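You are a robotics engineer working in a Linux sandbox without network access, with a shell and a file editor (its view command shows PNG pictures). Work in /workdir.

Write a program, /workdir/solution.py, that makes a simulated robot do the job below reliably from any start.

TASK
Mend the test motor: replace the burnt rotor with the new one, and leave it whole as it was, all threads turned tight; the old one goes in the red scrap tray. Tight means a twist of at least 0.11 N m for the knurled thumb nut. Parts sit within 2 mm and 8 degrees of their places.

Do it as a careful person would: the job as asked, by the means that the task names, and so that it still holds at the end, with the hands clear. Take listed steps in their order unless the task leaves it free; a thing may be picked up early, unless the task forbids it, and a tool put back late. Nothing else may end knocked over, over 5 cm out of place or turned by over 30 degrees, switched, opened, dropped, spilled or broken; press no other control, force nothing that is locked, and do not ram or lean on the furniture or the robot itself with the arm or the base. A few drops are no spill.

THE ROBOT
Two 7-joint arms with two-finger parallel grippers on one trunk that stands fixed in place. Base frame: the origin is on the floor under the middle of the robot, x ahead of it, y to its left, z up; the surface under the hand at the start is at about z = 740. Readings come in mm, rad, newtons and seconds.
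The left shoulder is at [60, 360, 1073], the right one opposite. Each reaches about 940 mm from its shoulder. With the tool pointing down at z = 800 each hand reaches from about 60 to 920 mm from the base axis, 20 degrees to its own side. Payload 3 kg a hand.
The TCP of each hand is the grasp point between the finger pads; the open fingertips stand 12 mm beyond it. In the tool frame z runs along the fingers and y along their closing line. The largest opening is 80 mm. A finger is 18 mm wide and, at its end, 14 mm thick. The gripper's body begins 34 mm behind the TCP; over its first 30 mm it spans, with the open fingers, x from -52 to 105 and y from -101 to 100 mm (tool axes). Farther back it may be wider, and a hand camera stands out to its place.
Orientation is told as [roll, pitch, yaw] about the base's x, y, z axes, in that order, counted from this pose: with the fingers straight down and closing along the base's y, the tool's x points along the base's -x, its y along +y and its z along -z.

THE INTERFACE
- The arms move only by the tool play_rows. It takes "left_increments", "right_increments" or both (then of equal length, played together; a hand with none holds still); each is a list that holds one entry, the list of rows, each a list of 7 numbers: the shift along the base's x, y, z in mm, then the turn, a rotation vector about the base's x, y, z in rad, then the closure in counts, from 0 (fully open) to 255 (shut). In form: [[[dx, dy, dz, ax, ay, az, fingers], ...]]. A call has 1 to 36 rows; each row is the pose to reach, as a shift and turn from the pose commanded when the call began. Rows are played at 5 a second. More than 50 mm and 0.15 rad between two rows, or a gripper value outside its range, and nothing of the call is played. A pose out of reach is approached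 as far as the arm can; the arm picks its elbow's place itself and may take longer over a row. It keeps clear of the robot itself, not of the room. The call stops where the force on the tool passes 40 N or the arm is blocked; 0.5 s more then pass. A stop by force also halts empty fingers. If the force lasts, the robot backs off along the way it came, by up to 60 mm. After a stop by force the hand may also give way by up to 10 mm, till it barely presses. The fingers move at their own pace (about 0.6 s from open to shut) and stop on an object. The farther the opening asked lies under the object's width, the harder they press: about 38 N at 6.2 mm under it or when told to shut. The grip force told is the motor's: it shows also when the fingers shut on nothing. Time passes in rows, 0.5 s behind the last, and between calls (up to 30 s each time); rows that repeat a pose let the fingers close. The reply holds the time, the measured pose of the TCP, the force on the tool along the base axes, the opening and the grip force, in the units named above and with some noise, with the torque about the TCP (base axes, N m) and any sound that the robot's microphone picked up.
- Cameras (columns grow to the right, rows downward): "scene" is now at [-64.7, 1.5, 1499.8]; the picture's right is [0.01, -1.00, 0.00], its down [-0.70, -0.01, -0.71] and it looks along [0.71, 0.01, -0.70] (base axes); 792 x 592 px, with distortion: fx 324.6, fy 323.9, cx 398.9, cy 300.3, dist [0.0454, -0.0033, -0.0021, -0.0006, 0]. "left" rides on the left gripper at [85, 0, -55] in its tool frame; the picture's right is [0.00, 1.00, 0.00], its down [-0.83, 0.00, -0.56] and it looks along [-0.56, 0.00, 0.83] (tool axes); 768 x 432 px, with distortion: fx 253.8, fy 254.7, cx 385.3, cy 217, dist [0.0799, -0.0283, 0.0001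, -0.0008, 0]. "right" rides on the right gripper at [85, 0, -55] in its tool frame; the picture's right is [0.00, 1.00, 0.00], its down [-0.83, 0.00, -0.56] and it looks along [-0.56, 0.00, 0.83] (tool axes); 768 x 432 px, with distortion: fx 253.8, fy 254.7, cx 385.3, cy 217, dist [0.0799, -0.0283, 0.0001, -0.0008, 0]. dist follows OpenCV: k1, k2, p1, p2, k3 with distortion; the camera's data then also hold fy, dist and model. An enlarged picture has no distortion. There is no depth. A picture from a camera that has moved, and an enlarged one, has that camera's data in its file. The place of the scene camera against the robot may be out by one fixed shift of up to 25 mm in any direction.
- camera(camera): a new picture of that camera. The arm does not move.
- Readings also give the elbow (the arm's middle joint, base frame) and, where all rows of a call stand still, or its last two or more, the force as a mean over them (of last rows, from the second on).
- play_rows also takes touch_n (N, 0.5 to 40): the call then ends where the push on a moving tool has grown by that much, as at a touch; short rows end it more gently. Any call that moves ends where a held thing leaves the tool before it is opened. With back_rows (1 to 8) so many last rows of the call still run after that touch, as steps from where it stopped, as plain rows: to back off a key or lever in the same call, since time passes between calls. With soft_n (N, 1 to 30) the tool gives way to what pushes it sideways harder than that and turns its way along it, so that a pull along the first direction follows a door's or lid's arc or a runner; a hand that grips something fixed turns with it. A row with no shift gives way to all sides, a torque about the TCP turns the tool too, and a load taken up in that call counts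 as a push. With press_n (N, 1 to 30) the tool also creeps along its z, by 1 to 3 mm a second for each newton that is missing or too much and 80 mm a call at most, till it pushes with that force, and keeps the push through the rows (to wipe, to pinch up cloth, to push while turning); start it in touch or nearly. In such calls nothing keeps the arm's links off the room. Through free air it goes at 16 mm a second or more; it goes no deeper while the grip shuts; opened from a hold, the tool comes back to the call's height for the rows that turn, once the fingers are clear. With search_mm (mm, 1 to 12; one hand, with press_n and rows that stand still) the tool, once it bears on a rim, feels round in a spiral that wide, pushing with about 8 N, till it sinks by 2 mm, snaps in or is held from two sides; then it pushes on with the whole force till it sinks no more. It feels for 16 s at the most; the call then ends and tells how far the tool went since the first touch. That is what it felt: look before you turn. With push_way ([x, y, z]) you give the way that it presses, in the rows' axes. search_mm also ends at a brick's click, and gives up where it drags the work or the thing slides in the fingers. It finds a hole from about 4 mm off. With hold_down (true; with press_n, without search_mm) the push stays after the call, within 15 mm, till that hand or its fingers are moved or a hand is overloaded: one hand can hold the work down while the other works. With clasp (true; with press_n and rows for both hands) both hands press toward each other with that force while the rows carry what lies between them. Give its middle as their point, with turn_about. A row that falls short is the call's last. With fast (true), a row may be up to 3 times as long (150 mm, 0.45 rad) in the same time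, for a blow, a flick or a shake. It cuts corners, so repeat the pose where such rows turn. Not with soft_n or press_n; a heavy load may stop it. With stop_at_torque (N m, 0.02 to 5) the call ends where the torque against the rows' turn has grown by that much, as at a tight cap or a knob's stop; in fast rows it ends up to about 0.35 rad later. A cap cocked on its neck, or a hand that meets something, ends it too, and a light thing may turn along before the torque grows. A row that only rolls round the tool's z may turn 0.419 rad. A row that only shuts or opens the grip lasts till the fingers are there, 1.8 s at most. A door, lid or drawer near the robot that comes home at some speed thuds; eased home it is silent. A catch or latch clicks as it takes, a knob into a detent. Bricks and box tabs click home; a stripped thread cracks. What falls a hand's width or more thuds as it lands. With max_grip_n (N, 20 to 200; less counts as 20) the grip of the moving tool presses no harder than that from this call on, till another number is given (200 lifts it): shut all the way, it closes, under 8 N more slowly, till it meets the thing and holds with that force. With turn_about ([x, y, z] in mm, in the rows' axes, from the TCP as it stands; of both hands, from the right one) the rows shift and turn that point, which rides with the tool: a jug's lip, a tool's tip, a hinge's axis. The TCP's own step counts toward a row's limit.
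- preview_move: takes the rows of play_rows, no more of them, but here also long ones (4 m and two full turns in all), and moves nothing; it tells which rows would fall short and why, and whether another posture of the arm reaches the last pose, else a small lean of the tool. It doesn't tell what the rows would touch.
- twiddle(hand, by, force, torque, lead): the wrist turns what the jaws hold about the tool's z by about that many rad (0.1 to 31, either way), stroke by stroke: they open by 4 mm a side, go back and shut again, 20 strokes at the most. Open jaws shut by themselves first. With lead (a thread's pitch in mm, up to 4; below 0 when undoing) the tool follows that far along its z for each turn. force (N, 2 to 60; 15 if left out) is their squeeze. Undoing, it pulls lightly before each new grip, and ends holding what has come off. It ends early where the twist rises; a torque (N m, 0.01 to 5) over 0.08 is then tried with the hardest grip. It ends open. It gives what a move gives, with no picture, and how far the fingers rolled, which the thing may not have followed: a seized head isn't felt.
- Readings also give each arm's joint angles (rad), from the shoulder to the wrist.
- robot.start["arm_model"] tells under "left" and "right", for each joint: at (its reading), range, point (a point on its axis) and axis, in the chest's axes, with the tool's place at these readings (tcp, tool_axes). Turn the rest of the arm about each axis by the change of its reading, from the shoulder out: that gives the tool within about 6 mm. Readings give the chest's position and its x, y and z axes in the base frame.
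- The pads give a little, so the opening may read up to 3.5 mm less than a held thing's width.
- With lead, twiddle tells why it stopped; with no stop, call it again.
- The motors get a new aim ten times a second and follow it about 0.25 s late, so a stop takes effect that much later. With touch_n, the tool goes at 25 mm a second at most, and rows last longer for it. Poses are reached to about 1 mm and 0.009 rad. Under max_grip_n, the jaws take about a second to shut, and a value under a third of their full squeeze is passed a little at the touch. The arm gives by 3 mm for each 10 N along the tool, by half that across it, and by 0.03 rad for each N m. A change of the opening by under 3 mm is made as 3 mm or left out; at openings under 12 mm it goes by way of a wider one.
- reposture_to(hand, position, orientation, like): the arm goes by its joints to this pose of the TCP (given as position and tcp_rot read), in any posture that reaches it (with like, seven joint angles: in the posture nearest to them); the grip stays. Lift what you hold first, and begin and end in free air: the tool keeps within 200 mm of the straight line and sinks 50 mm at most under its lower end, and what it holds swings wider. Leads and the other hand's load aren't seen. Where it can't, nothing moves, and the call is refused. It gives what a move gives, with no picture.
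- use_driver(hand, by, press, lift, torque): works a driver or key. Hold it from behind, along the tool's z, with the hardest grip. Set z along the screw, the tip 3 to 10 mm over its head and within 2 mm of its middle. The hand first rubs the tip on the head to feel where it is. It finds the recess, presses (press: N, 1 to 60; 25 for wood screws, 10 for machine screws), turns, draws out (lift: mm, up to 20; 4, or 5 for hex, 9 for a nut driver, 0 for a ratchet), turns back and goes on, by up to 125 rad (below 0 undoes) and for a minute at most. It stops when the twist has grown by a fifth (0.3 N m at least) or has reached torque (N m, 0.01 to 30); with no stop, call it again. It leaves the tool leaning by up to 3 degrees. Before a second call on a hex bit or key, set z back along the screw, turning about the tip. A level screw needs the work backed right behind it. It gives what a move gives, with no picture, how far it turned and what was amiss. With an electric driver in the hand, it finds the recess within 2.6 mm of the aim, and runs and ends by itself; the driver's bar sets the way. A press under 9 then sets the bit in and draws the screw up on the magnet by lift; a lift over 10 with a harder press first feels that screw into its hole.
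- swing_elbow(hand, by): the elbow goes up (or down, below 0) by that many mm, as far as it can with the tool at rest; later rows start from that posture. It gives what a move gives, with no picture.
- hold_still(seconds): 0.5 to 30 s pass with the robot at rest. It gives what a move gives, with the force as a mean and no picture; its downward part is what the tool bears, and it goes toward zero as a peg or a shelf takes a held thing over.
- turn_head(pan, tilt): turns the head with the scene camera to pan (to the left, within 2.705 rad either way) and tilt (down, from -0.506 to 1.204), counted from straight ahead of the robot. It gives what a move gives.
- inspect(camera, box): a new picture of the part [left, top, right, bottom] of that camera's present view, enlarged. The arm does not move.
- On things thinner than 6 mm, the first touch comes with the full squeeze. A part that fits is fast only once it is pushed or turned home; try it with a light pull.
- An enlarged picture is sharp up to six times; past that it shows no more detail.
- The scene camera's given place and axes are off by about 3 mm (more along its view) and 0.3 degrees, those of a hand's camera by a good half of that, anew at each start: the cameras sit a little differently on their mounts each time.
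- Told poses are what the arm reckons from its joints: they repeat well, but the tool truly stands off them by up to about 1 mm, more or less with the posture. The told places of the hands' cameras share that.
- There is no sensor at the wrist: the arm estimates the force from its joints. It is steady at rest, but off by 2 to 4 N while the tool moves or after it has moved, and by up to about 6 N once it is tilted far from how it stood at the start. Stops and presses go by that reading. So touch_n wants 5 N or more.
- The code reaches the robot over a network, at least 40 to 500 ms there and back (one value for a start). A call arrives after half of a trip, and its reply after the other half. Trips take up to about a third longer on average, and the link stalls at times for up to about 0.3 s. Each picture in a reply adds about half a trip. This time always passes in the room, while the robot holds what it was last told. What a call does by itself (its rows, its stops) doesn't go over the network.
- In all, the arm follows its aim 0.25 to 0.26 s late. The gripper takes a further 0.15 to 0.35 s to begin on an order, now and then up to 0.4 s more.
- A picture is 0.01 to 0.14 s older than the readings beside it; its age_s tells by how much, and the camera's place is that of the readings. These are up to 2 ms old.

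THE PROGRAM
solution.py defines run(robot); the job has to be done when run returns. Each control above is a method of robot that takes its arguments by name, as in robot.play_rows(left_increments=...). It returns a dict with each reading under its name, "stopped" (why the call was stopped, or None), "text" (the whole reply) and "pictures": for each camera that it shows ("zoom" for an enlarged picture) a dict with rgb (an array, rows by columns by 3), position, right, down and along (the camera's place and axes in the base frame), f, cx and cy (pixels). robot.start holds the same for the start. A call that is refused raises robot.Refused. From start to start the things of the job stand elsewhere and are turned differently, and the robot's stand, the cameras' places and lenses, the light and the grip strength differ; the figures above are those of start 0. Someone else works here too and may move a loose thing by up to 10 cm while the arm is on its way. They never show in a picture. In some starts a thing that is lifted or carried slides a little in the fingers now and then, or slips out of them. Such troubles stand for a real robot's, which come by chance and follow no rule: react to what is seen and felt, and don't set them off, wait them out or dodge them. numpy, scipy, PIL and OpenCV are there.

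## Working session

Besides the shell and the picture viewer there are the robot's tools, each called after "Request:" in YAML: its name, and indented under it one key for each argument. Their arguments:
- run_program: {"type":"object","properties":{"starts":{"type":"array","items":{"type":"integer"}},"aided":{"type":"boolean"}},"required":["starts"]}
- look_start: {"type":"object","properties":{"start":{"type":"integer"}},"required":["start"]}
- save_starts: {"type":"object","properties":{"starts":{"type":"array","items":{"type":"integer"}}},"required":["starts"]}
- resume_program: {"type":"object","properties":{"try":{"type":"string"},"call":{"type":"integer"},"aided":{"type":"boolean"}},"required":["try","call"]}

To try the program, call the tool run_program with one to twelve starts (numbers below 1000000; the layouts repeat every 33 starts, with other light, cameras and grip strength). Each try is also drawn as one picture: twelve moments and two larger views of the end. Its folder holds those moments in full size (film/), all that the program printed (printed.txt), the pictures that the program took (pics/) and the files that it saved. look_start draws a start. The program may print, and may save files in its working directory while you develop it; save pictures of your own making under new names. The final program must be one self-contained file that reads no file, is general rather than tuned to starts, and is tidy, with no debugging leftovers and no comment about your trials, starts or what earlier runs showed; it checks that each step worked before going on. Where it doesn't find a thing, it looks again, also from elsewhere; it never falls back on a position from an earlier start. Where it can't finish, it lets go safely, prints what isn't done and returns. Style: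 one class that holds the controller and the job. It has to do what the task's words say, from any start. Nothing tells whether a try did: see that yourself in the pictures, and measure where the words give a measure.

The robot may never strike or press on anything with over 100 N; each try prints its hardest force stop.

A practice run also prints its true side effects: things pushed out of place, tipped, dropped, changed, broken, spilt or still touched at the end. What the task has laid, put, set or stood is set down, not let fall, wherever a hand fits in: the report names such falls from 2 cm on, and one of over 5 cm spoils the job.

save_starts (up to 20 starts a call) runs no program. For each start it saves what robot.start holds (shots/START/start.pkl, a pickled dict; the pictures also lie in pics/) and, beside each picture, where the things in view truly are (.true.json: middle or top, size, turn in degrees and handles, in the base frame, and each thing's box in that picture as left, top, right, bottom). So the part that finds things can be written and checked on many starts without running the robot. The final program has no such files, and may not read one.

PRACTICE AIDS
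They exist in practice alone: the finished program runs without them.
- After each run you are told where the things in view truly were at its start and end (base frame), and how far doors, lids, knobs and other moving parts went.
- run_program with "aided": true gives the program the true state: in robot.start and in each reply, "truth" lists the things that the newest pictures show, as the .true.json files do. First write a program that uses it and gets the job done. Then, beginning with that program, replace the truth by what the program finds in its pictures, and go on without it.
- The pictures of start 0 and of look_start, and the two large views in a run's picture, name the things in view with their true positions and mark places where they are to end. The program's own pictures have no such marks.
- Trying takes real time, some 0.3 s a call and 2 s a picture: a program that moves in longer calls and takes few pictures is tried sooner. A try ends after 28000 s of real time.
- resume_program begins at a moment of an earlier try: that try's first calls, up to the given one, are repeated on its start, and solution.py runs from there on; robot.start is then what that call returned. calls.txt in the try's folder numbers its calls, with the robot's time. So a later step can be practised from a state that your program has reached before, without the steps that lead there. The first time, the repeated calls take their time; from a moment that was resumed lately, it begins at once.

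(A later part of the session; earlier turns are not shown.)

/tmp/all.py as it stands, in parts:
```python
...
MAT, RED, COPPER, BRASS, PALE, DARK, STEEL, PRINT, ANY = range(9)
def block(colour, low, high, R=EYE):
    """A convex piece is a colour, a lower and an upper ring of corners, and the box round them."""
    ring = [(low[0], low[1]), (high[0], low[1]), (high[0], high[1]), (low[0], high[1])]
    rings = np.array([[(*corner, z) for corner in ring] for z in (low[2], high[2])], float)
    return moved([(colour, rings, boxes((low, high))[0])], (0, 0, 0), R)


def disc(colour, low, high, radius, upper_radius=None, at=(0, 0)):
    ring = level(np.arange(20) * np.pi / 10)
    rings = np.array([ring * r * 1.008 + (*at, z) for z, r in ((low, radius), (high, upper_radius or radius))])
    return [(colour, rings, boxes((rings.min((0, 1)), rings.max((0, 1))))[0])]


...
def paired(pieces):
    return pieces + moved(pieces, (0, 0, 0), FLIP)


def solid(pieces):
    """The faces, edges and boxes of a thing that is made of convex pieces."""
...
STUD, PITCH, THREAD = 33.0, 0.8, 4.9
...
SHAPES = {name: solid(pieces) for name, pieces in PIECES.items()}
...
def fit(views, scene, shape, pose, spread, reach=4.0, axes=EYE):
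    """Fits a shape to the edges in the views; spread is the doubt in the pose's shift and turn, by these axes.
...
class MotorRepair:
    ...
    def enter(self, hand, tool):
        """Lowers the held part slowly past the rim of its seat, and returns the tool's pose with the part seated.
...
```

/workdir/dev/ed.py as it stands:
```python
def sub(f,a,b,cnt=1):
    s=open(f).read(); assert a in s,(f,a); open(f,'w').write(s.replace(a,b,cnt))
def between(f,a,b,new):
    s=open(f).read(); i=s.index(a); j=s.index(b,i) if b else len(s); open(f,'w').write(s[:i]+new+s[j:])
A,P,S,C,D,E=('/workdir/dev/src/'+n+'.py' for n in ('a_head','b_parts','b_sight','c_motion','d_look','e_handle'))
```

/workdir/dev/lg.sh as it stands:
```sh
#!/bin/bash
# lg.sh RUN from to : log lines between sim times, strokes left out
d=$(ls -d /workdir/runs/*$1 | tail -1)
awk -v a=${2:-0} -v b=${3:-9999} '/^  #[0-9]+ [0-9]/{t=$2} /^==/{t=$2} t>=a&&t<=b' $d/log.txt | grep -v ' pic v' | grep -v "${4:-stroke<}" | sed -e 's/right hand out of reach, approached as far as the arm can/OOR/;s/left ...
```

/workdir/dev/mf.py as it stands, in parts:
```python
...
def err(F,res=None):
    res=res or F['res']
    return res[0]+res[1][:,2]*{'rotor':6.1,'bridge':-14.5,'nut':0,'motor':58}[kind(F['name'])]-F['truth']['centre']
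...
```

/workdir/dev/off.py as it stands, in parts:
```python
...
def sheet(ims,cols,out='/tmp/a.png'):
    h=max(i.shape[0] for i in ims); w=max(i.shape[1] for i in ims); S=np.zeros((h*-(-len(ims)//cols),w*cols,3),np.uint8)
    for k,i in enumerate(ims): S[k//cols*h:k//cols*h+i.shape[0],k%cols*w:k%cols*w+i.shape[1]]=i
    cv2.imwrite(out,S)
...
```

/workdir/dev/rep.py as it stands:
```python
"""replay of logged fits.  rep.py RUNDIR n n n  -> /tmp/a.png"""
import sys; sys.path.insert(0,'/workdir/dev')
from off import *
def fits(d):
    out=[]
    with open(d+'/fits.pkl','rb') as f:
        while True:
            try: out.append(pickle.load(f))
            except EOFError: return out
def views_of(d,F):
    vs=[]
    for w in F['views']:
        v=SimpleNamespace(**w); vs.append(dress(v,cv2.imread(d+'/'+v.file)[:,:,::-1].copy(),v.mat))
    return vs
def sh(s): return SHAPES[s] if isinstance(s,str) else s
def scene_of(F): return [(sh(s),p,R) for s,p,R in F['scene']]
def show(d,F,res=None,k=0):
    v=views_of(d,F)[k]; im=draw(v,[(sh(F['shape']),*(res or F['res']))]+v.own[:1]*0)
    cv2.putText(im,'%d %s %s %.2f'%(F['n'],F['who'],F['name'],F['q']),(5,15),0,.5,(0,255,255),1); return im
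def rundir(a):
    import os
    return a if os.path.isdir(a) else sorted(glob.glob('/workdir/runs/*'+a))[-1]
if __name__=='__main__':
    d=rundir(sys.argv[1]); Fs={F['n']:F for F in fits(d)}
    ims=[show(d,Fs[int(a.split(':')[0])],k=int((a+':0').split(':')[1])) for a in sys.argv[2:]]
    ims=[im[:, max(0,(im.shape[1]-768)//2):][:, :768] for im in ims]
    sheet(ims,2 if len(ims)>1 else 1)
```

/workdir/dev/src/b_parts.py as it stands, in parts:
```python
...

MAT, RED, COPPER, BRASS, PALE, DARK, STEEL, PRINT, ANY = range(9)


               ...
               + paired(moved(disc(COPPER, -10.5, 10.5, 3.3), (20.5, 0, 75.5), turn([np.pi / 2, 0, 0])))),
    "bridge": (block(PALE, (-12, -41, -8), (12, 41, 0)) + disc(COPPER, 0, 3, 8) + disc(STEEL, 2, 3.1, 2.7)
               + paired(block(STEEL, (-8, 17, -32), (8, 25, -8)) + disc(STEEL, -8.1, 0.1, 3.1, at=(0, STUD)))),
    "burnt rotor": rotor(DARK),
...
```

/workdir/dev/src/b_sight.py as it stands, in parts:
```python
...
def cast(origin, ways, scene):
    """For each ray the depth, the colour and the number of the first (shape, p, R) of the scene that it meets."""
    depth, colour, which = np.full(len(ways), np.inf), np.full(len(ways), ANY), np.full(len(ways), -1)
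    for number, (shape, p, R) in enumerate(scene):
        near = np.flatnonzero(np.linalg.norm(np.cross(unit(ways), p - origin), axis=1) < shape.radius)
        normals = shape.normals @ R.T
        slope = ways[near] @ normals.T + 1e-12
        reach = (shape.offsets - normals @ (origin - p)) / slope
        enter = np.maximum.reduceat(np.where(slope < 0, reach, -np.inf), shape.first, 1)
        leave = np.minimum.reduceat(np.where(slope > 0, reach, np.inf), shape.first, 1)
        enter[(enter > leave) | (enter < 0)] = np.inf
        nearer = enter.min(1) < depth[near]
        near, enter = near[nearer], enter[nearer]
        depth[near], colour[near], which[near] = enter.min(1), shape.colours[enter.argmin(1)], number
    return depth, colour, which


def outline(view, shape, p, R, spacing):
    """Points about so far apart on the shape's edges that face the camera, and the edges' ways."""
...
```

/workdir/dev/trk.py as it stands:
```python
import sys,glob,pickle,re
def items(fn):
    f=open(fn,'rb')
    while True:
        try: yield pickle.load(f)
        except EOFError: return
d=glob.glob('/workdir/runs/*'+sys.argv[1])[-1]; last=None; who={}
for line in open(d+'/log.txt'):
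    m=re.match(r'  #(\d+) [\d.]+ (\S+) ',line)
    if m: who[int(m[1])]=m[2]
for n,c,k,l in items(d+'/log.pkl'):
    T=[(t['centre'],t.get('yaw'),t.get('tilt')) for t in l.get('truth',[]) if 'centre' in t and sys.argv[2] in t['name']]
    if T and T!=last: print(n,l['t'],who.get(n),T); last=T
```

View /tmp/a.png

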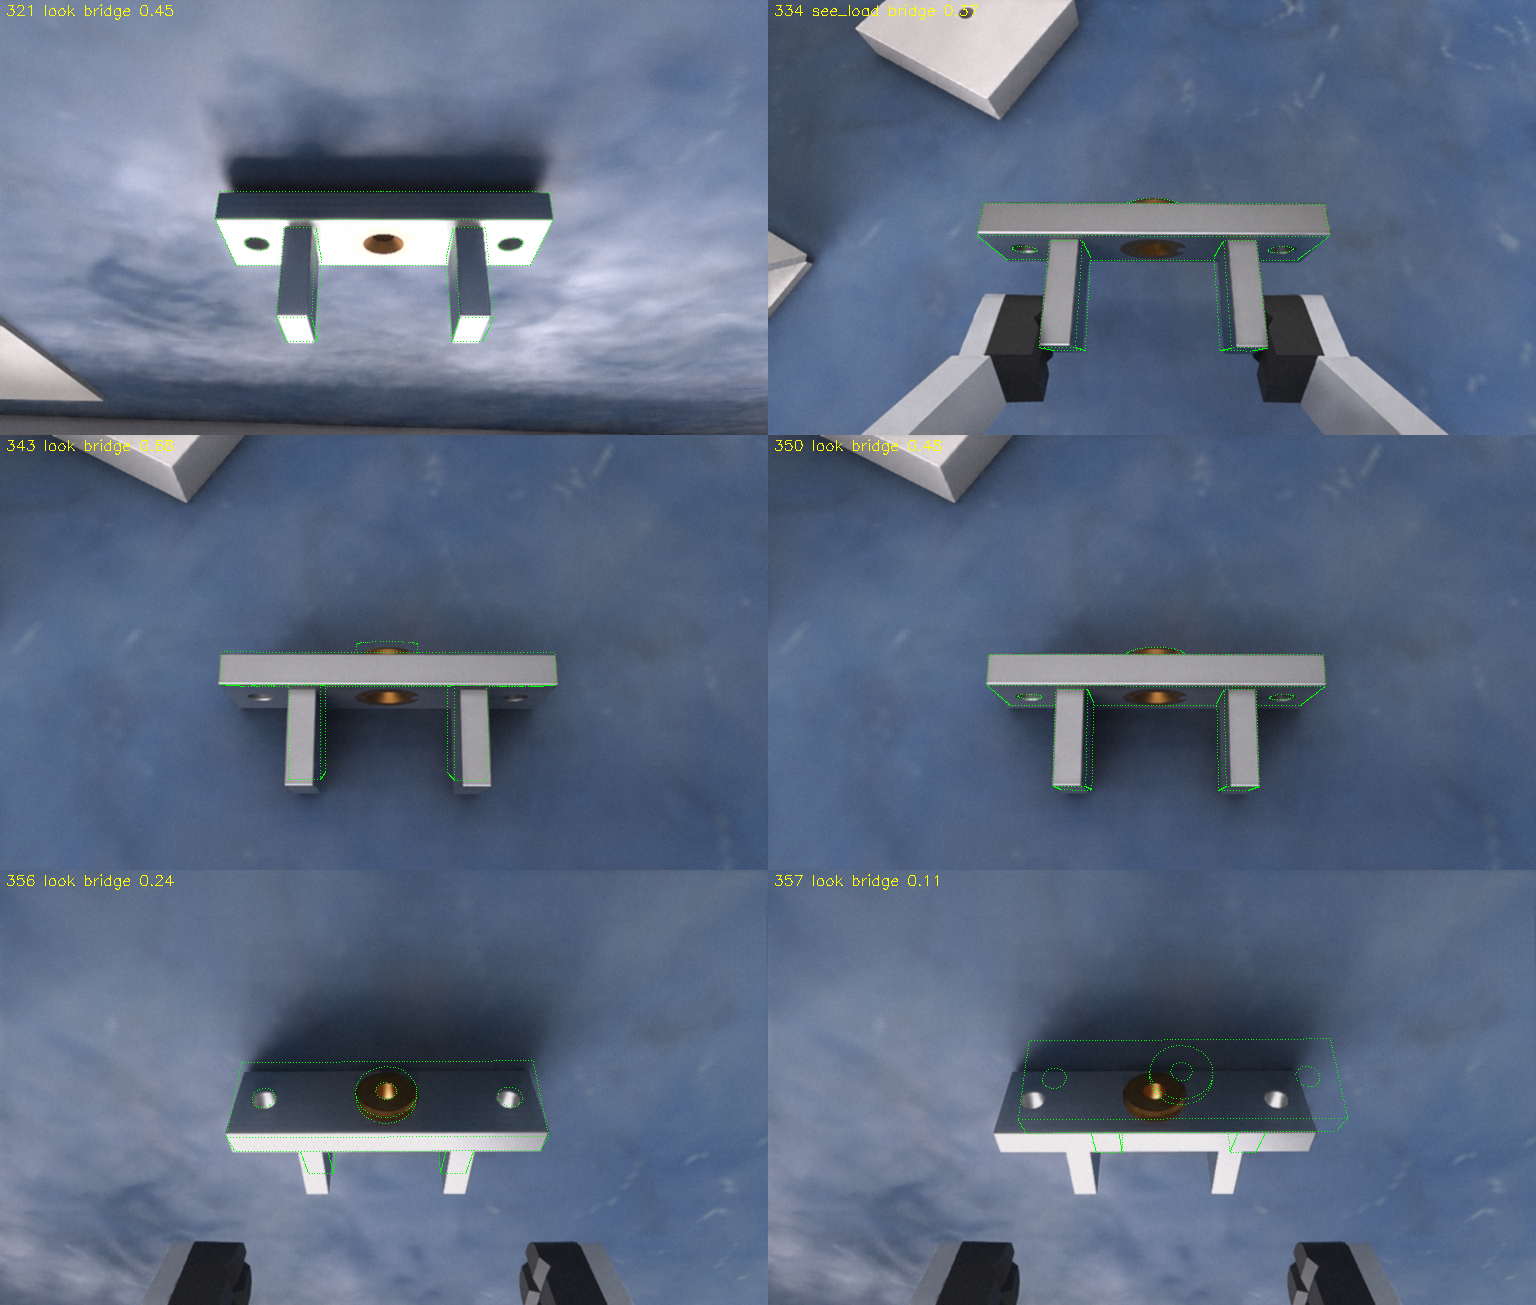

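```bash
cd /workdir/dev; python trk.py 037_start154 "new rotor" | cut -c1-150 | head -30; W=170 ./lg.sh 037_start154 300 372 | grep -v 'spot ' | grep -v '^ fit' | head -40
```

```text
1 1.6 rise [([651.0, 16.0, 754.0], 173.0, 90)]
121 331.5 jaws<shut [([629.0, 16.0, 754.0], -162.0, 90)]
122 333.1 pick<pick [([629.0, 16.0, 784.0], -162.0, 90)]
124 339.2 travel<approach [([643.0, -248.0, 842.0], -44.0, 88)]
125 341.0 travel<approach [([657.0, -275.0, 783.0], -30.0, 89)]
127 343.2 set_down<take [([657.0, -275.0, 765.0], -30.0, 89)]
128 345.0 feel<set_down [([657.0, -275.0, 755.0], -30.0, 88)]
129 346.4 jaws<release [([656.0, -276.0, 754.0], -30.0, 90)]
137 362.1 jaws<shut [([657.0, -276.0, 754.0], -29.0, 90)]
138 363.7 pick<pick [([656.0, -276.0, 784.0], -30.0, 90)]
139 364.9 travel<approach [([657.0, -276.0, 784.0], -30.0, 89)]
140 369.7 travel<approach [([810.0, -28.0, 754.0], 169.0, 90)]
141 371.2 jaws<tidy_up [([978.0, -61.0, 754.0], 169.0, 90)]
 #106 300.4 travel<approach l 21 [719.6,288.6,951.8] [-0.352,0.42,0.852] F [-1.7,-0.3,-2.4] w 12.9 44.7 -0.145 0.503 
 #107 303.2 travel<approach l 10 [720.6,339.9,846.8] [-0.005,0.489,1.567] F [-0.7,-0.1,-0.6] w 12.9 45.3 -0.237 0.981 
 #109 305.4 travel<approach l 4 [720.0,341.8,806.3] [-0.004,0.489,1.567] F [-0.2,-0.2,-1.2] w 12.9 44.9 -0.215 0.939 
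 #111 307.5 set_down<scrap l 2 [721.0,342.9,787.8] [-0.003,0.483,1.567] F [-0.1,0.6,-1.0] w 12.9 45.0 -0.206 0.927 
 #112 309.3 feel<set_down l 5 [721.3,343.0,774.9] [0.0,0.482,1.567] F [-1.9,1.0,0.9] w 12.9 44.8 -0.199 0.918 
 #113 310.7 jaws<release l 1 [721.3,342.7,774.7] [0.0,0.48,1.567] F [-1.4,0.6,0.4] w 25.7 0.0 -0.199 0.918 
 #114 312.3 release<set_down l 4 [721.2,366.0,819.0] [-0.002,0.48,1.567] F [-1.0,0.1,-1.2] w 25.7 0.0 -0.23 0.937 
== 312.3 install new rotor cpu 24
 pick right new rotor cost 6.0 [ 0. 0. -42.] [-1. 0. -0.]
 #116 320.6 travel<take_turn l 14 [599.8,439.8,1080.3] [0.002,0.0,0.002] F [-0.6,0.0,0.7] w 25.7 0.1 -0.271 -0.141 
 #117 325.5 travel<approach r 17 [667.6,-31.9,808.7] [-0.361,0.147,-1.318] F [-0.2,-2.0,-0.2] w 21.4 0.0 0.035 1.66 
 #119 327.8 pick<pick r 1 [659.4,-32.7,790.9] [-0.37,0.138,-1.32] F [-1.0,-1.4,2.1] w 21.4 0.0 0.033 1.662 
 #120 330.1 feel<pick r 7 [648.3,-30.9,763.0] [-0.37,0.138,-1.32] F [0.2,-2.3,1.3] w 21.4 0.0 0.035 1.656 
 #121 331.5 jaws<shut r 1 [648.4,-31.1,763.1] [-0.37,0.138,-1.32] F [0.8,-2.5,1.0] w 4.0 44.9 0.035 1.656 
 #122 333.1 pick<pick r 4 [648.2,-31.4,792.8] [-0.372,0.136,-1.32] F [-1.4,-1.6,-0.7] w 4.0 44.8 0.033 1.663 
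 #124 339.2 travel<approach r 21 [678.6,-211.0,849.6] [-0.007,0.182,0.803] F [-1.2,-2.9,-0.1] w 4.0 45.5 0.229 -0.363 
 #125 341.0 travel<approach r 5 [682.0,-230.2,791.2] [-0.002,0.173,1.047] F [-1.9,-2.1,-1.1] w 4.0 44.9 0.222 -0.562 
 #127 343.2 set_down<take r 2 [682.2,-230.8,773.7] [-0.002,0.173,1.047] F [-2.9,-0.7,0.9] w 4.0 44.7 0.213 -0.555 
 #128 345.0 feel<set_down r 5 [682.1,-231.0,762.5] [-0.002,0.176,1.045] F [-1.7,-0.9,4.0] w 4.0 45.6 0.206 -0.548 
 #129 346.4 jaws<release r 1 [682.3,-230.8,760.7] [-0.004,0.176,1.054] F [-1.5,-1.5,1.8] w 16.8 0.0 0.204 -0.555 
 #130 348.1 release<set_down r 4 [685.9,-223.3,810.5] [-0.004,0.175,1.054] F [-0.5,-2.2,1.3] w 16.8 0.1 0.23 -0.572 
 pick right new rotor cost 0.0 [ 2. 0. 44.] [-0.71 0. -0.71]
 #132 354.7 travel<approach r 21 [626.7,-317.1,809.7] [0.393,0.649,-1.331] F [-1.3,-0.2,-0.1] w 25.7 0.1 0.426 0.34 
 #133 356.5 travel<approach r 5 [615.0,-337.3,794.8] [0.192,0.787,-1.958] F [0.0,-0.4,-0.1] w 25.7 0.0 0.483 0.374 
 #135 358.7 pick<pick r 1 [624.2,-326.2,779.8] [0.187,0.787,-1.957] F [0.3,0.1,0.0] w 25.7 0.1 0.503 0.356 
 #136 360.7 feel<pick r 6 [636.8,-308.7,759.3] [0.187,0.789,-1.958] F [-0.1,0.1,1.5] w 25.7 0.2 0.501 0.318 
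 #137 362.1 jaws<shut r 1 [636.9,-308.9,759.3] [0.189,0.789,-1.958] F [0.2,0.1,1.2] w 12.5 45.4 0.501 0.318 
 #138 363.7 pick<pick r 4 [636.4,-309.5,789.6] [0.187,0.787,-1.958] F [0.0,0.4,-0.6] w 12.5 45.1 0.513 0.403 
 #139 364.9 travel<approach r swing_elbow [636.7,-309.1,789.5] [0.187,0.787,-1.958] F [0.1,0.5,0.0] w 12.5 44.9 0.408 0.407 ['OOR: row 1']
 #140 369.7 travel<approach r 21 [700.7,-5.1,917.6] [0.576,-0.644,0.515] F [-0.7,-0.1,1.2] w 0.0 34.3 0.499 -1.176 ['stopped in row 21 (right hand): the held thing left t
!! TROUBLE the new rotor has slipped from the fingers
 #141 371.2 jaws<tidy_up r 1 [700.5,-5.0,917.6] [0.576,-0.644,0.515] F [-0.3,-1.0,1.2] w 30.0 0.0 0.501 -1.178 
```

```bash
cd /workdir/dev; W=170 ./lg.sh 037_start147 462 1003 | grep -v '^ #.*travel' | awk '!/^ fit/ || /q 0\.[4-9]/' | cut -c1-150 | sed -e 's/moved \[[^]]*\] \[[^]]*\]//' | grep -v '^ #' | head -90
```

```text
 fit402 spot bridge q 0.43 at [766.8 89.9 760.8] z [0. 0.99 0.14]  ERR [ 62.8 355.5 7.8] tilt 83
 fit403 spot bridge q 0.52 at [764.3 91.4 750.1] z [0. 0.99 0.14]  ERR [ 60.3 357. -2.9] tilt 83
 fit404 spot bridge q 0.49 at [766.3 91. 753. ] z [0. 0.99 0.14]  ERR [ 62.3 356.6 0. ] tilt 83
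 fit405 spot bridge q 0.43 at [765.7 90.1 759.4] z [0. 0.99 0.14]  ERR [ 61.7 355.7 6.4] tilt 83
 fit406 spot bridge q 0.49 at [766.3 90.9 753. ] z [0. 0.99 0.14]  ERR [ 62.3 356.6 0. ] tilt 83
 fit409 spot bridge q 0.42 at [725. 31.6 764.1] z [-0.99 0. 0.16]  ERR [ 35.3 311.6 10.7] tilt 83
== 491.1 install bridge cpu 94
!! TROUBLE the bridge lies where no hand can take it
 fit412 spot bridge q 0.47 at [ 715.9 -274.2 751.5] z [0.87 0.49 0.11]  ERR [-0.7 -1.3 -1.1] tilt 83
 fit416 spot bridge q 0.94 at [865.7 265.4 751.1] z [ 0.98 -0.02 0.21]  ERR [147.5 545.8 -2.9] tilt 83
 fit417 spot bridge q 0.58 at [862.4 266.8 753. ] z [ 0.99 -0. 0.14]  ERR [144. 546.9 -0. ] tilt 83
 fit429 spot bridge q 0.54 at [861.6 270.3 753.4] z [ 0.99 -0.01 0.12]  ERR [143.2 550.5 0.7] tilt 83
 fit446 spot bridge q 0.41 at [803.1 46.6 750.9] z [ 0. 0. -1.]  ERR [ 99.1 326.6 14.4] tilt 83
 fit449 spot bridge q 0.50 at [783.8 26.3 769.6] z [ 0.55 -0.04 0.84]  ERR [ 71.9 306.9 6.5] tilt 83
== 550.5 install bridge cpu 128
!! TROUBLE the bridge lies where no hand can take it
 fit458 spot bridge q 0.83 at [ 478.1 -372.3 790.5] z [-0.25 -0.1 0.96]  ERR [-222.3 -90.9 25.5] tilt 83
 fit473 spot bridge q 0.54 at [ 717.2 -271.9 752.4] z [0.85 0.49 0.18]  ERR [ 0.9 0.9 -1.3] tilt 83
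 fit474 spot bridge q 0.45 at [ 716.7 -272.8 752.9] z [0.86 0.49 0.14]  ERR [ 0.3 0.1 -0.1] tilt 83
 fit476 spot bridge q 0.45 at [ 716.8 -272.8 753. ] z [0.86 0.49 0.14]  ERR [ 0.3 0. -0.1] tilt 83
== 585.3 install bridge cpu 146
 pick right bridge cost 2.0 [ 7.13 0. -22.37] [-0.89 0. -0.45]
 fit477 look bridge q 0.45 at [ 716.5 -272. 752.5] z [0.86 0.5 0.13]  ERR [ 0.1 0.8 -0.3] tilt 83
 fit478 look bridge q 0.45 at [ 716.6 -272. 752.6] z [0.86 0.49 0.13]  ERR [ 0.1 0.8 -0.3] tilt 83
 fit480 look bridge q 0.45 at [ 716.6 -272. 752.6] z [0.86 0.5 0.13]  ERR [ 0.1 0.8 -0.3] tilt 83
 fit482 look bridge q 0.46 at [ 716.5 -272. 752.5] z [0.86 0.5 0.13]  ERR [ 0.1 0.8 -0.4] tilt 83
 fit484 look bridge q 0.46 at [ 716.5 -272. 752.5] z [0.86 0.5 0.13]  ERR [ 0. 0.8 -0.4] tilt 83
 fit486 look bridge q 0.46 at [ 716.5 -272.1 752.5] z [0.86 0.49 0.13]  ERR [ 0. 0.7 -0.4] tilt 83
 fit490 see_load bridge q 0.89 at [ 690.4 -299.4 807.5] z [0.13 0.08 0.99]  ERR [ 0.6 0.5 -0.8] tilt 12
 fit491 see_load bridge q 0.71 at [ 690.3 -299.5 804.8] z [0.07 0.05 1. ]  ERR [ 1.2 0.9 -3.6] tilt 12
 fit492 see_load bridge q 0.77 at [ 690.5 -299.4 808.7] z [0.2 0.12 0.97]  ERR [-0.5 -0.2 0.6] tilt 12
 fit495 see_load bridge q 0.89 at [ 690.4 -299.4 807.8] z [0.15 0.09 0.98]  ERR [ 0.2 0.2 -0.5] tilt 12
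 fit496 see_load bridge q 0.90 at [ 690.5 -299.4 807.6] z [0.18 0.11 0.98]  ERR [-0.1 0.1 -0.6] tilt 12
 fit497 see_load bridge q 0.77 at [ 690.8 -299.2 807.6] z [0.27 0.17 0.95]  ERR [-1.2 -0.6 -0.1] tilt 12
 fit498 see_load bridge q 0.89 at [ 690.2 -299.5 807.7] z [0.13 0.08 0.99]  ERR [ 0.4 0.3 -0.7] tilt 12
!! TROUBLE the bridge is not where it was
 fit533 spot bridge q 0.81 at [ 728.1 -278.4 744.5] z [-0.01 0.01 -1. ]  ERR [ 0.3 -0.6 2. ] tilt 180
 fit534 spot bridge q 0.79 at [ 728.1 -278.4 743.1] z [-0. 0. -1.]  ERR [ 0.1 -0.4 0.6] tilt 180
 fit544 spot bridge q 0.75 at [ 728.8 -278.4 742.8] z [ 0.01 0.02 -1. ]  ERR [ 0.7 -0.6 0.3] tilt 180
 fit545 spot bridge q 0.78 at [ 728.8 -278.5 743. ] z [ 0. 0.01 -1. ]  ERR [ 0.7 -0.6 0.5] tilt 180
 fit546 spot bridge q 0.75 at [ 728.8 -278.4 742.8] z [ 0.01 0.01 -1. ]  ERR [ 0.7 -0.6 0.3] tilt 180
 fit547 spot bridge q 0.78 at [ 728.8 -278.5 743. ] z [ 0. 0.01 -1. ]  ERR [ 0.7 -0.6 0.5] tilt 180
 fit548 spot bridge q 0.76 at [ 728.9 -278.4 742.9] z [ 0.02 0.02 -1. ]  ERR [ 0.6 -0.6 0.4] tilt 180
 fit549 spot bridge q 0.78 at [ 728.7 -278.5 743. ] z [ 0. 0.01 -1. ]  ERR [ 0.7 -0.6 0.5] tilt 180
 fit550 spot bridge q 0.75 at [ 728.8 -278.4 742.8] z [ 0.01 0.02 -1. ]  ERR [ 0.7 -0.6 0.3] tilt 180
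 fit551 spot bridge q 0.78 at [ 728.8 -278.5 743. ] z [ 0. 0.01 -1. ]  ERR [ 0.7 -0.6 0.5] tilt 180
 fit552 spot bridge q 0.75 at [ 728.8 -278.4 742.9] z [ 0.01 0.02 -1. ]  ERR [ 0.7 -0.6 0.4] tilt 180
 fit553 spot bridge q 0.78 at [ 728.7 -278.5 743. ] z [ 0. 0.01 -1. ]  ERR [ 0.7 -0.6 0.5] tilt 180
== 661.8 install bridge cpu 165
 pick right bridge cost 3.9 [ -3.92 0. -32.98] [ 0.49 -0.26 0.83]
 fit554 look bridge q 0.71 at [ 729. -278.4 743. ] z [-0.02 0. -1. ]  ERR [ 1.3 -0.5 0.5] tilt 180
 fit555 look bridge q 0.72 at [ 729.1 -278.4 743. ] z [-0.02 0. -1. ]  ERR [ 1.3 -0.4 0.5] tilt 180
 fit557 look bridge q 0.72 at [ 729.1 -278.4 743. ] z [-0.02 0. -1. ]  ERR [ 1.3 -0.4 0.5] tilt 180
 fit561 look bridge q 0.72 at [ 728.9 -278.5 743.1] z [-0.02 0. -1. ]  ERR [ 1.1 -0.5 0.6] tilt 180
 fit562 look bridge q 0.67 at [ 728.8 -278.6 743.2] z [-0.02 -0. -1. ]  ERR [ 1. -0.6 0.6] tilt 180
 fit563 look bridge q 0.72 at [ 728.9 -278.5 743.1] z [-0.02 0. -1. ]  ERR [ 1.1 -0.6 0.6] tilt 180
 fit581 see_load bridge q 0.49 at [ 695.4 -296.3 800.2] z [0.8 0.52 0.31]  ERR [2.8 0.2 6.7] tilt 93
 fit595 look bridge q 0.62 at [ 676.4 -305.6 753.1] z [0.86 0.49 0.13]  ERR [-0. -0.8 0.3] tilt 83
 fit600 look bridge q 0.70 at [ 676.2 -305.3 752.3] z [0.86 0.49 0.12]  ERR [-0.3 -0.4 -0.5] tilt 83
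 pick right bridge cost 2.0 [ -7.13 0. -22.37] [ 0.89 -0. -0.45]
 fit601 look bridge q 0.45 at [ 675.7 -304.7 752.7] z [0.86 0.5 0.11]  ERR [-0.8 0.1 0.1] tilt 83
 fit602 look bridge q 0.44 at [ 675.8 -304.7 752.7] z [0.86 0.5 0.11]  ERR [-0.7 0.1 0.1] tilt 83
 fit604 look bridge q 0.44 at [ 675.7 -304.7 752.7] z [0.86 0.5 0.11]  ERR [-0.7 0.1 0.1] tilt 83
 fit606 look bridge q 0.45 at [ 675.6 -304.7 752.7] z [0.86 0.5 0.11]  ERR [-0.8 0.1 0. ] tilt 83
 fit608 look bridge q 0.44 at [ 675.6 -304.8 752.6] z [0.86 0.5 0.11]  ERR [-0.9 -0. -0. ] tilt 83
 fit610 look bridge q 0.45 at [ 675.7 -304.9 752.6] z [0.86 0.49 0.11]  ERR [-0.8 -0. -0. ] tilt 83
 fit614 see_load bridge q 0.90 at [ 719.3 -268.9 807.7] z [0.11 0.07 0.99]  ERR [0.7 1.1 0.3] tilt 11
 fit615 see_load bridge q 0.73 at [ 719.2 -269. 805.7] z [0.11 0.07 0.99]  ERR [ 0.7 1. -1.7] tilt 11
 fit616 see_load bridge q 0.84 at [ 719.5 -268.8 808.7] z [0.12 0.08 0.99]  ERR [0.8 1.1 1.3] tilt 11
 fit619 see_load bridge q 0.90 at [ 719.3 -268.9 807.8] z [0.11 0.07 0.99]  ERR [0.7 1.1 0.4] tilt 11
 fit620 see_load bridge q 0.91 at [ 719.4 -268.9 807.5] z [0.13 0.08 0.99]  ERR [0.5 0.9 0.2] tilt 11
 fit621 see_load bridge q 0.76 at [ 719.6 -268.8 807.7] z [0.25 0.15 0.96]  ERR [-1. 0.1 0.8] tilt 11
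 fit622 see_load bridge q 0.88 at [ 719.2 -269. 807.7] z [0.12 0.08 0.99]  ERR [0.5 0.9 0.3] tilt 11
!! TROUBLE the bridge is not where it was
 fit636 spot bridge q 0.80 at [ 757.8 -246.8 742.3] z [ 0.06 0.04 -1. ]  ERR [-1. -0.4 -0.2] tilt 180
 fit637 spot bridge q 0.80 at [ 757.6 -247.1 743.1] z [ 0. -0. -1.]  ERR [-0.4 -0.1 0.6] tilt 180
 fit638 spot bridge q 0.79 at [ 759. -246.3 743.1] z [ 0.22 0.12 -0.97]  ERR [-2.2 -1.1 0.1] tilt 180
 fit639 spot bridge q 0.80 at [ 757.6 -247. 743.1] z [ 0. -0. -1.]  ERR [-0.4 -0. 0.6] tilt 180
 fit647 spot bridge q 0.68 at [ 757.6 -247.4 743.9] z [ 0.03 0. -1. ]  ERR [-0.9 -0.4 1.4] tilt 180
 fit648 spot bridge q 0.70 at [ 757.5 -247.4 743.2] z [ 0.01 0.01 -1. ]  ERR [-0.7 -0.5 0.7] tilt 180
 fit649 spot bridge q 0.68 at [ 757.6 -247.4 743.9] z [ 0.03 0. -1. ]  ERR [-0.8 -0.4 1.4] tilt 180
 fit650 spot bridge q 0.70 at [ 757.5 -247.4 743.2] z [ 0.01 0.01 -1. ]  ERR [-0.7 -0.5 0.7] tilt 180
 fit651 spot bridge q 0.68 at [ 757.6 -247.4 743.9] z [ 0.03 0.01 -1. ]  ERR [-0.8 -0.4 1.4] tilt 180
 fit652 spot bridge q 0.70 at [ 757.5 -247.4 743.2] z [ 0.01 0.01 -1. ]  ERR [-0.7 -0.5 0.7] tilt 180
 fit653 spot bridge q 0.50 at [ 756.4 -249.3 753.1] z [-0.4 -0.26 0.88]  ERR [ 4.2 1.6 -16.6] tilt 180
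 fit655 spot bridge q 0.55 at [ 758.5 -247.8 751.7] z [ 0.21 -0. 0.98]  ERR [ -2.5 -0.7 -19.5] tilt 180
== 782.8 install bridge cpu 207
 pick right bridge cost 3.9 [ 3.92 0. -32.98] [-0.49 0.26 0.83]
 fit657 look bridge q 0.75 at [ 758.2 -247.9 742.9] z [-0.02 0. -1. ]  ERR [ 0.5 -0.9 0.4] tilt 180
 fit658 look bridge q 0.75 at [ 758.3 -247.8 742.8] z [-0.02 0. -1. ]  ERR [ 0.6 -0.9 0.3] tilt 180
```

```bash
cd /workdir/dev; export OMP_NUM_THREADS=1; python - <<'E'
from rep import *
d=rundir('037_start147'); Fs={F['n']:F for F in fits(d)}
ims=[]
for n in (403,416,458,473):
    F=Fs[n]; print(n,[w['file'] for w in F['views']])
    for k in range(len(F['views'])):
        im=show(d,F,k=k); ims.append(cv2.resize(im[:, max(0,(im.shape[1]-768)//2):][:, :768],None,fx=.7,fy=.7,interpolation=cv2.INTER_AREA))
    ims+=[ims[-1]*0]*(3-len(F['views']))
sheet(ims,3)
E
```

```text
403 ['v041.png', 'v038.png', 'v040.png']
416 ['v042.png', 'v043.png']
458 ['v049.png', 'v050.png']
473 ['v051.png', 'v049.png', 'v050.png']
```

View /tmp/a.png

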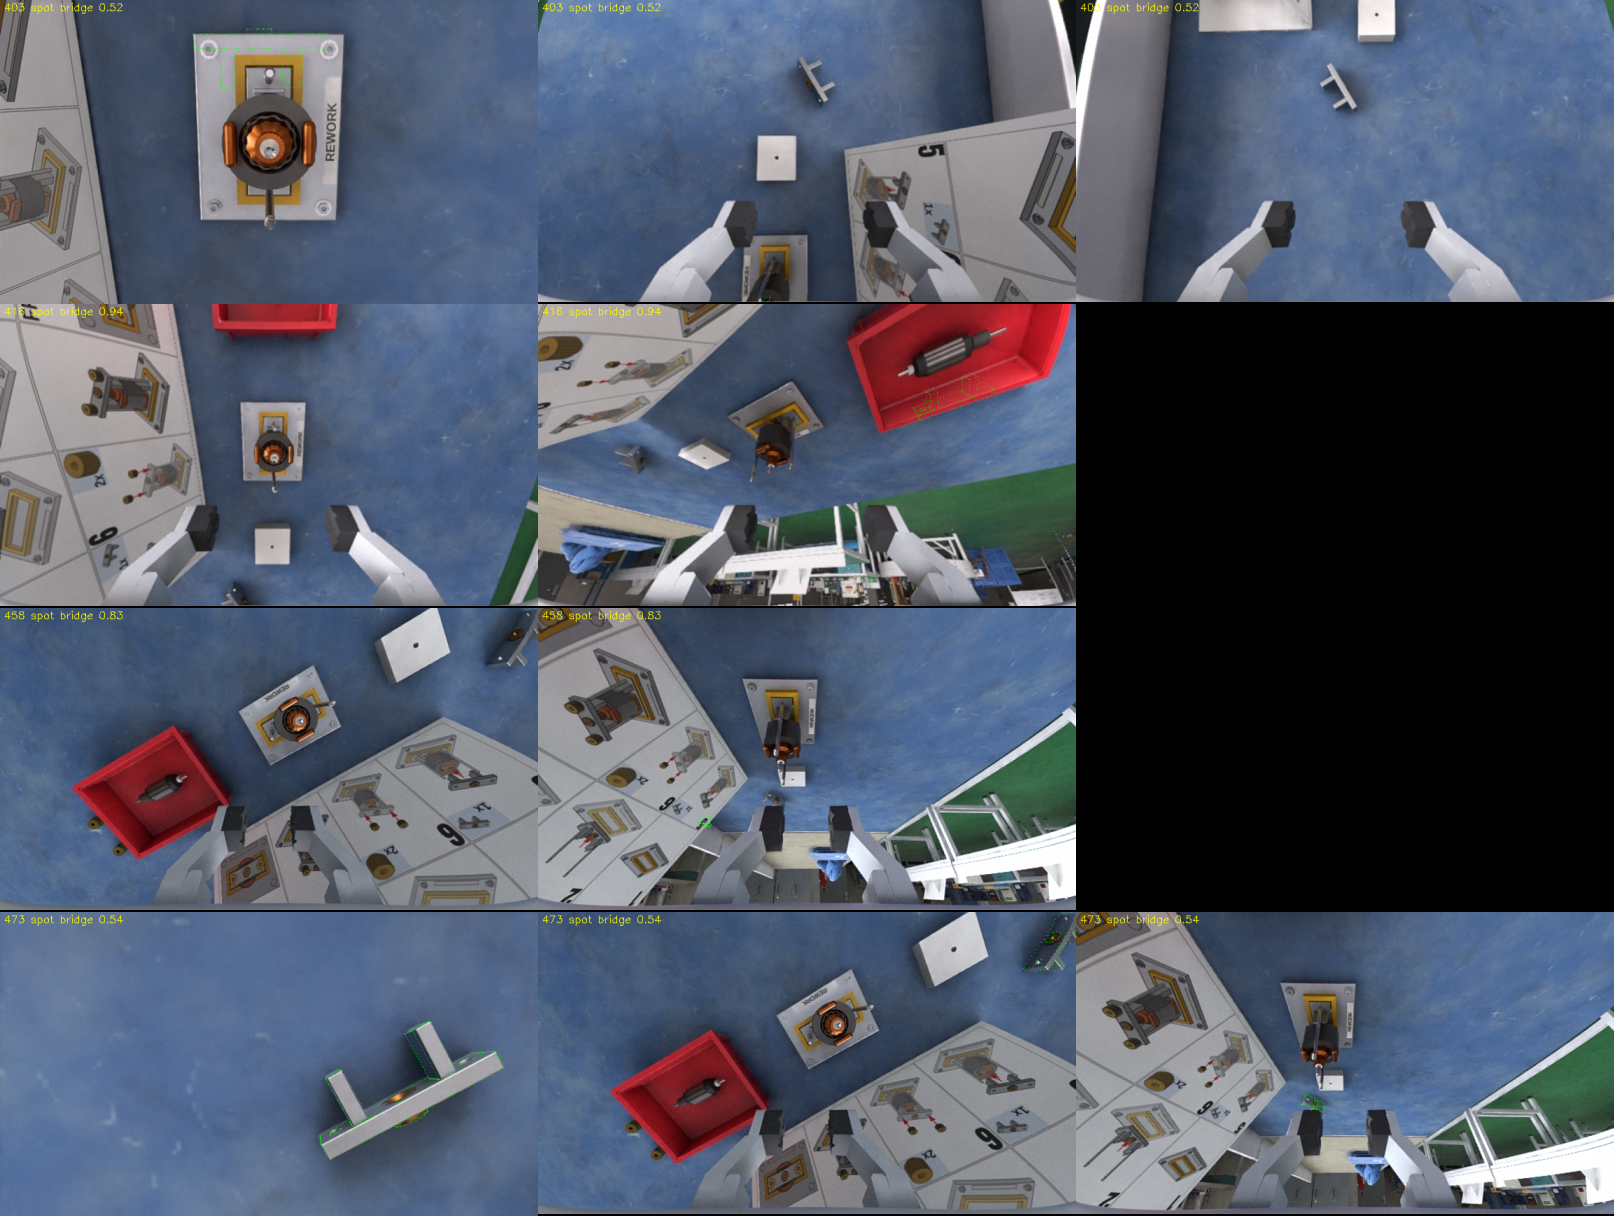

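```bash
cd /workdir/dev; export OMP_NUM_THREADS=1; cat > bg.py <<'E'
from rep import *
d=rundir('037_start147'); Fs={F['n']:F for F in fits(d)}
def bridge(lx,li,lo=25,h=32,under=True):
    return solid(block(PALE,(-12,-41,-8),(12,41,0))+disc(COPPER,0,3,8)+disc(STEEL,2,3.1,2.7)+paired(block(STEEL,(-lx,li,-h),(lx,lo,-8))+disc(STEEL,-8.1,.1,3.1,at=(0,STUD))))
C=[(Fs[n],views_of(d,Fs[n])) for n in (321,334,350,473,477,490,533,554,600,614,657)]
for lx in (6,7,8):
  for li,lo in ((17,25),(18,25),(18.5,24.5),(19,25),(18,24)):
    print(lx,li,lo,(q:=np.array([fit(v,scene_of(F),bridge(lx,li,lo),F['res'],(3,3,1,.02,.02,.1),3)[1] for F,v in C])),q.mean().round(3))
E
python bg.py
```

```text
6 17 25 [0.43 0.41 0.49 0.49 0.47 0.88 0.75 0.66 0.73 0.9  0.71] 0.628
6 18 25 [0.43 0.42 0.51 0.52 0.48 0.88 0.75 0.75 0.76 0.89 0.78] 0.65
6 18.5 24.5 [0.4  0.38 0.51 0.51 0.46 0.88 0.76 0.69 0.81 0.9  0.69] 0.635
6 19 25 [0.37 0.41 0.56 0.51 0.5  0.88 0.75 0.68 0.85 0.9  0.7 ] 0.646
6 18 24 [0.41 0.36 0.44 0.48 0.46 0.88 0.75 0.71 0.7  0.9  0.74] 0.62
7 17 25 [0.44 0.4  0.49 0.53 0.47 0.88 0.8  0.7  0.71 0.89 0.72] 0.638
7 18 25 [0.45 0.42 0.51 0.53 0.48 0.88 0.78 0.79 0.75 0.89 0.8 ] 0.662
7 18.5 24.5 [0.4  0.4  0.51 0.54 0.49 0.88 0.79 0.76 0.77 0.9  0.75] 0.654
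7 19 25 [0.37 0.39 0.55 0.51 0.49 0.88 0.78 0.64 0.85 0.9  0.7 ] 0.643
7 18 24 [0.43 0.36 0.46 0.51 0.45 0.88 0.79 0.75 0.72 0.9  0.75] 0.635
8 17 25 [0.43 0.4  0.52 0.55 0.47 0.88 0.81 0.7  0.72 0.89 0.75] 0.648
8 18 25 [0.46 0.42 0.54 0.54 0.49 0.88 0.81 0.81 0.76 0.9  0.83] 0.676
8 18.5 24.5 [0.42 0.42 0.54 0.54 0.51 0.88 0.83 0.79 0.78 0.89 0.8 ] 0.672
8 19 25 [0.37 0.4  0.56 0.52 0.49 0.88 0.81 0.64 0.82 0.89 0.71] 0.645
8 18 24 [0.45 0.37 0.46 0.51 0.48 0.88 0.84 0.79 0.76 0.89 0.81] 0.658
```

```bash
cd /workdir/dev; export OMP_NUM_THREADS=1; cp -r src bak/src_037; python - <<'E'
from ed import *
sub(P,'''MAT, RED, COPPER, BRASS, PALE, DARK, STEEL, PRINT, ANY = range(9)
''','''# Bright metal looks pale where it faces up; elsewhere it mirrors what is round it.
MAT, RED, COPPER, BRASS, PALE, DARK, STEEL, PRINT, ANY, BRIGHT = range(10)
''')
sub(P,'''    "bridge": (block(PALE, (-12, -41, -8), (12, 41, 0)) + disc(COPPER, 0, 3, 8) + disc(STEEL, 2, 3.1, 2.7)
               + paired(block(STEEL, (-8, 17, -32), (8, 25, -8)) + disc(STEEL, -8.1, 0.1, 3.1, at=(0, STUD)))),''',
'''    "bridge": (block(BRIGHT, (-12, -41, -8), (12, 41, 0)) + disc(COPPER, 0, 3, 8) + disc(STEEL, 2, 3.1, 2.7)
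               + paired(block(BRIGHT, (-8, 18, -32), (8, 25, -8)) + disc(STEEL, -8.1, 0.1, 3.1, at=(0, STUD)))),''')
sub(S,'''        depth[near], colour[near], which[near] = enter.min(1), shape.colours[enter.argmin(1)], number
''','''        depth[near], colour[near], which[near] = enter.min(1), shape.colours[enter.argmin(1)], number
        bright = colour[near] == BRIGHT
        faces = np.abs(reach[nearer][bright] - depth[near[bright], None]).argmin(1)
        colour[near[bright]] = np.where(normals[faces, 2] > 0.6, PALE, ANY)
''')
E
cat > bq.py <<'E'
"""old against new bridge model on recorded first fits"""
from rep import *
from mf import err
import collections
OLD=solid(block(PALE, (-12, -41, -8), (12, 41, 0)) + disc(COPPER, 0, 3, 8) + disc(STEEL, 2, 3.1, 2.7)+ paired(block(STEEL, (-8, 17, -32), (8, 25, -8)) + disc(STEEL, -8.1, 0.1, 3.1, at=(0, STUD))))
G=collections.defaultdict(list)
for d in sorted(sum((glob.glob('/workdir/runs/'+a) for a in sys.argv[1:]),[])):
    seen=set()
    for F in fits(d):
        key=(F['who'],tuple(w['file'] for w in F['views']))
        if F['name']!='bridge' or F['who'] not in('look','see_load') or not F['truth'] or key in seen: continue
        seen.add(key)
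        if np.linalg.norm(err(F,F['pose']))>6: continue
        vs=views_of(d,F); sc=[(sh(s),p,R) for s,p,R in F['scene'] if not(isinstance(s,str) and s not in SHAPES)]
        r=[fit(vs,sc,s,F['pose'],F['spread'],F['reach'],F['axes']) for s in (OLD,SHAPES['bridge'])]
        tl=[abs(np.degrees(np.arccos(np.clip(x[0][1][2,2],-1,1)))-F['truth']['tilt']) for x in r]
        row=[r[0][1],r[1][1],np.linalg.norm(err(F,r[0][0])),np.linalg.norm(err(F,r[1][0])),*tl]
        G[F['who'],F['spread'][0],int(round(F['truth']['tilt']/90))].append(row)
        if abs(row[2]-row[3])>1.5 or abs(tl[0]-tl[1])>3: print(d[-12:],F['n'],F['who'],np.array(row))
for k in sorted(G):
    a=np.array(G[k]); print(k,len(a),'mean',a.mean(0),'minq',a[:,:2].min(0),'max',a[:,2:].max(0))
E
python bq.py '03[3567]_start*'
```

```text
('look', 0.3, 0) 91 mean [0.89 0.91 1.14 1.15 0.26 0.25] minq [0.78 0.84] max [3.   2.99 0.63 1.  ]
('look', 5, 0) 92 mean [0.76 0.83 1.21 1.17 0.51 0.52] minq [0.51 0.7 ] max [2.7  2.66 0.94 1.01]
('look', 5, 1) 7 mean [0.49 0.82 1.71 1.58 2.89 2.47] minq [0.44 0.76] max [ 6.31  6.19 15.24 15.61]
('look', 5, 2) 4 mean [0.66 0.92 0.94 1.29 0.85 0.74] minq [0.45 0.75] max [1.44 1.6  1.01 0.92]
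('see_load', 1, 0) 138 mean [0.76 0.82 1.27 1.23 0.81 0.79] minq [0.47 0.53] max [ 6.17  6.07 18.   17.62]
('see_load', 1, 1) 3 mean [0.28 0.66 1.96 1.47 1.99 0.73] minq [0.16 0.24] max [3.14 1.84 3.1  1.41]
('see_load', 1, 2) 3 mean [0.2  0.2  1.5  1.81 7.57 7.28] minq [0.17 0.19] max [1.68 2.21 8.16 7.81]
```

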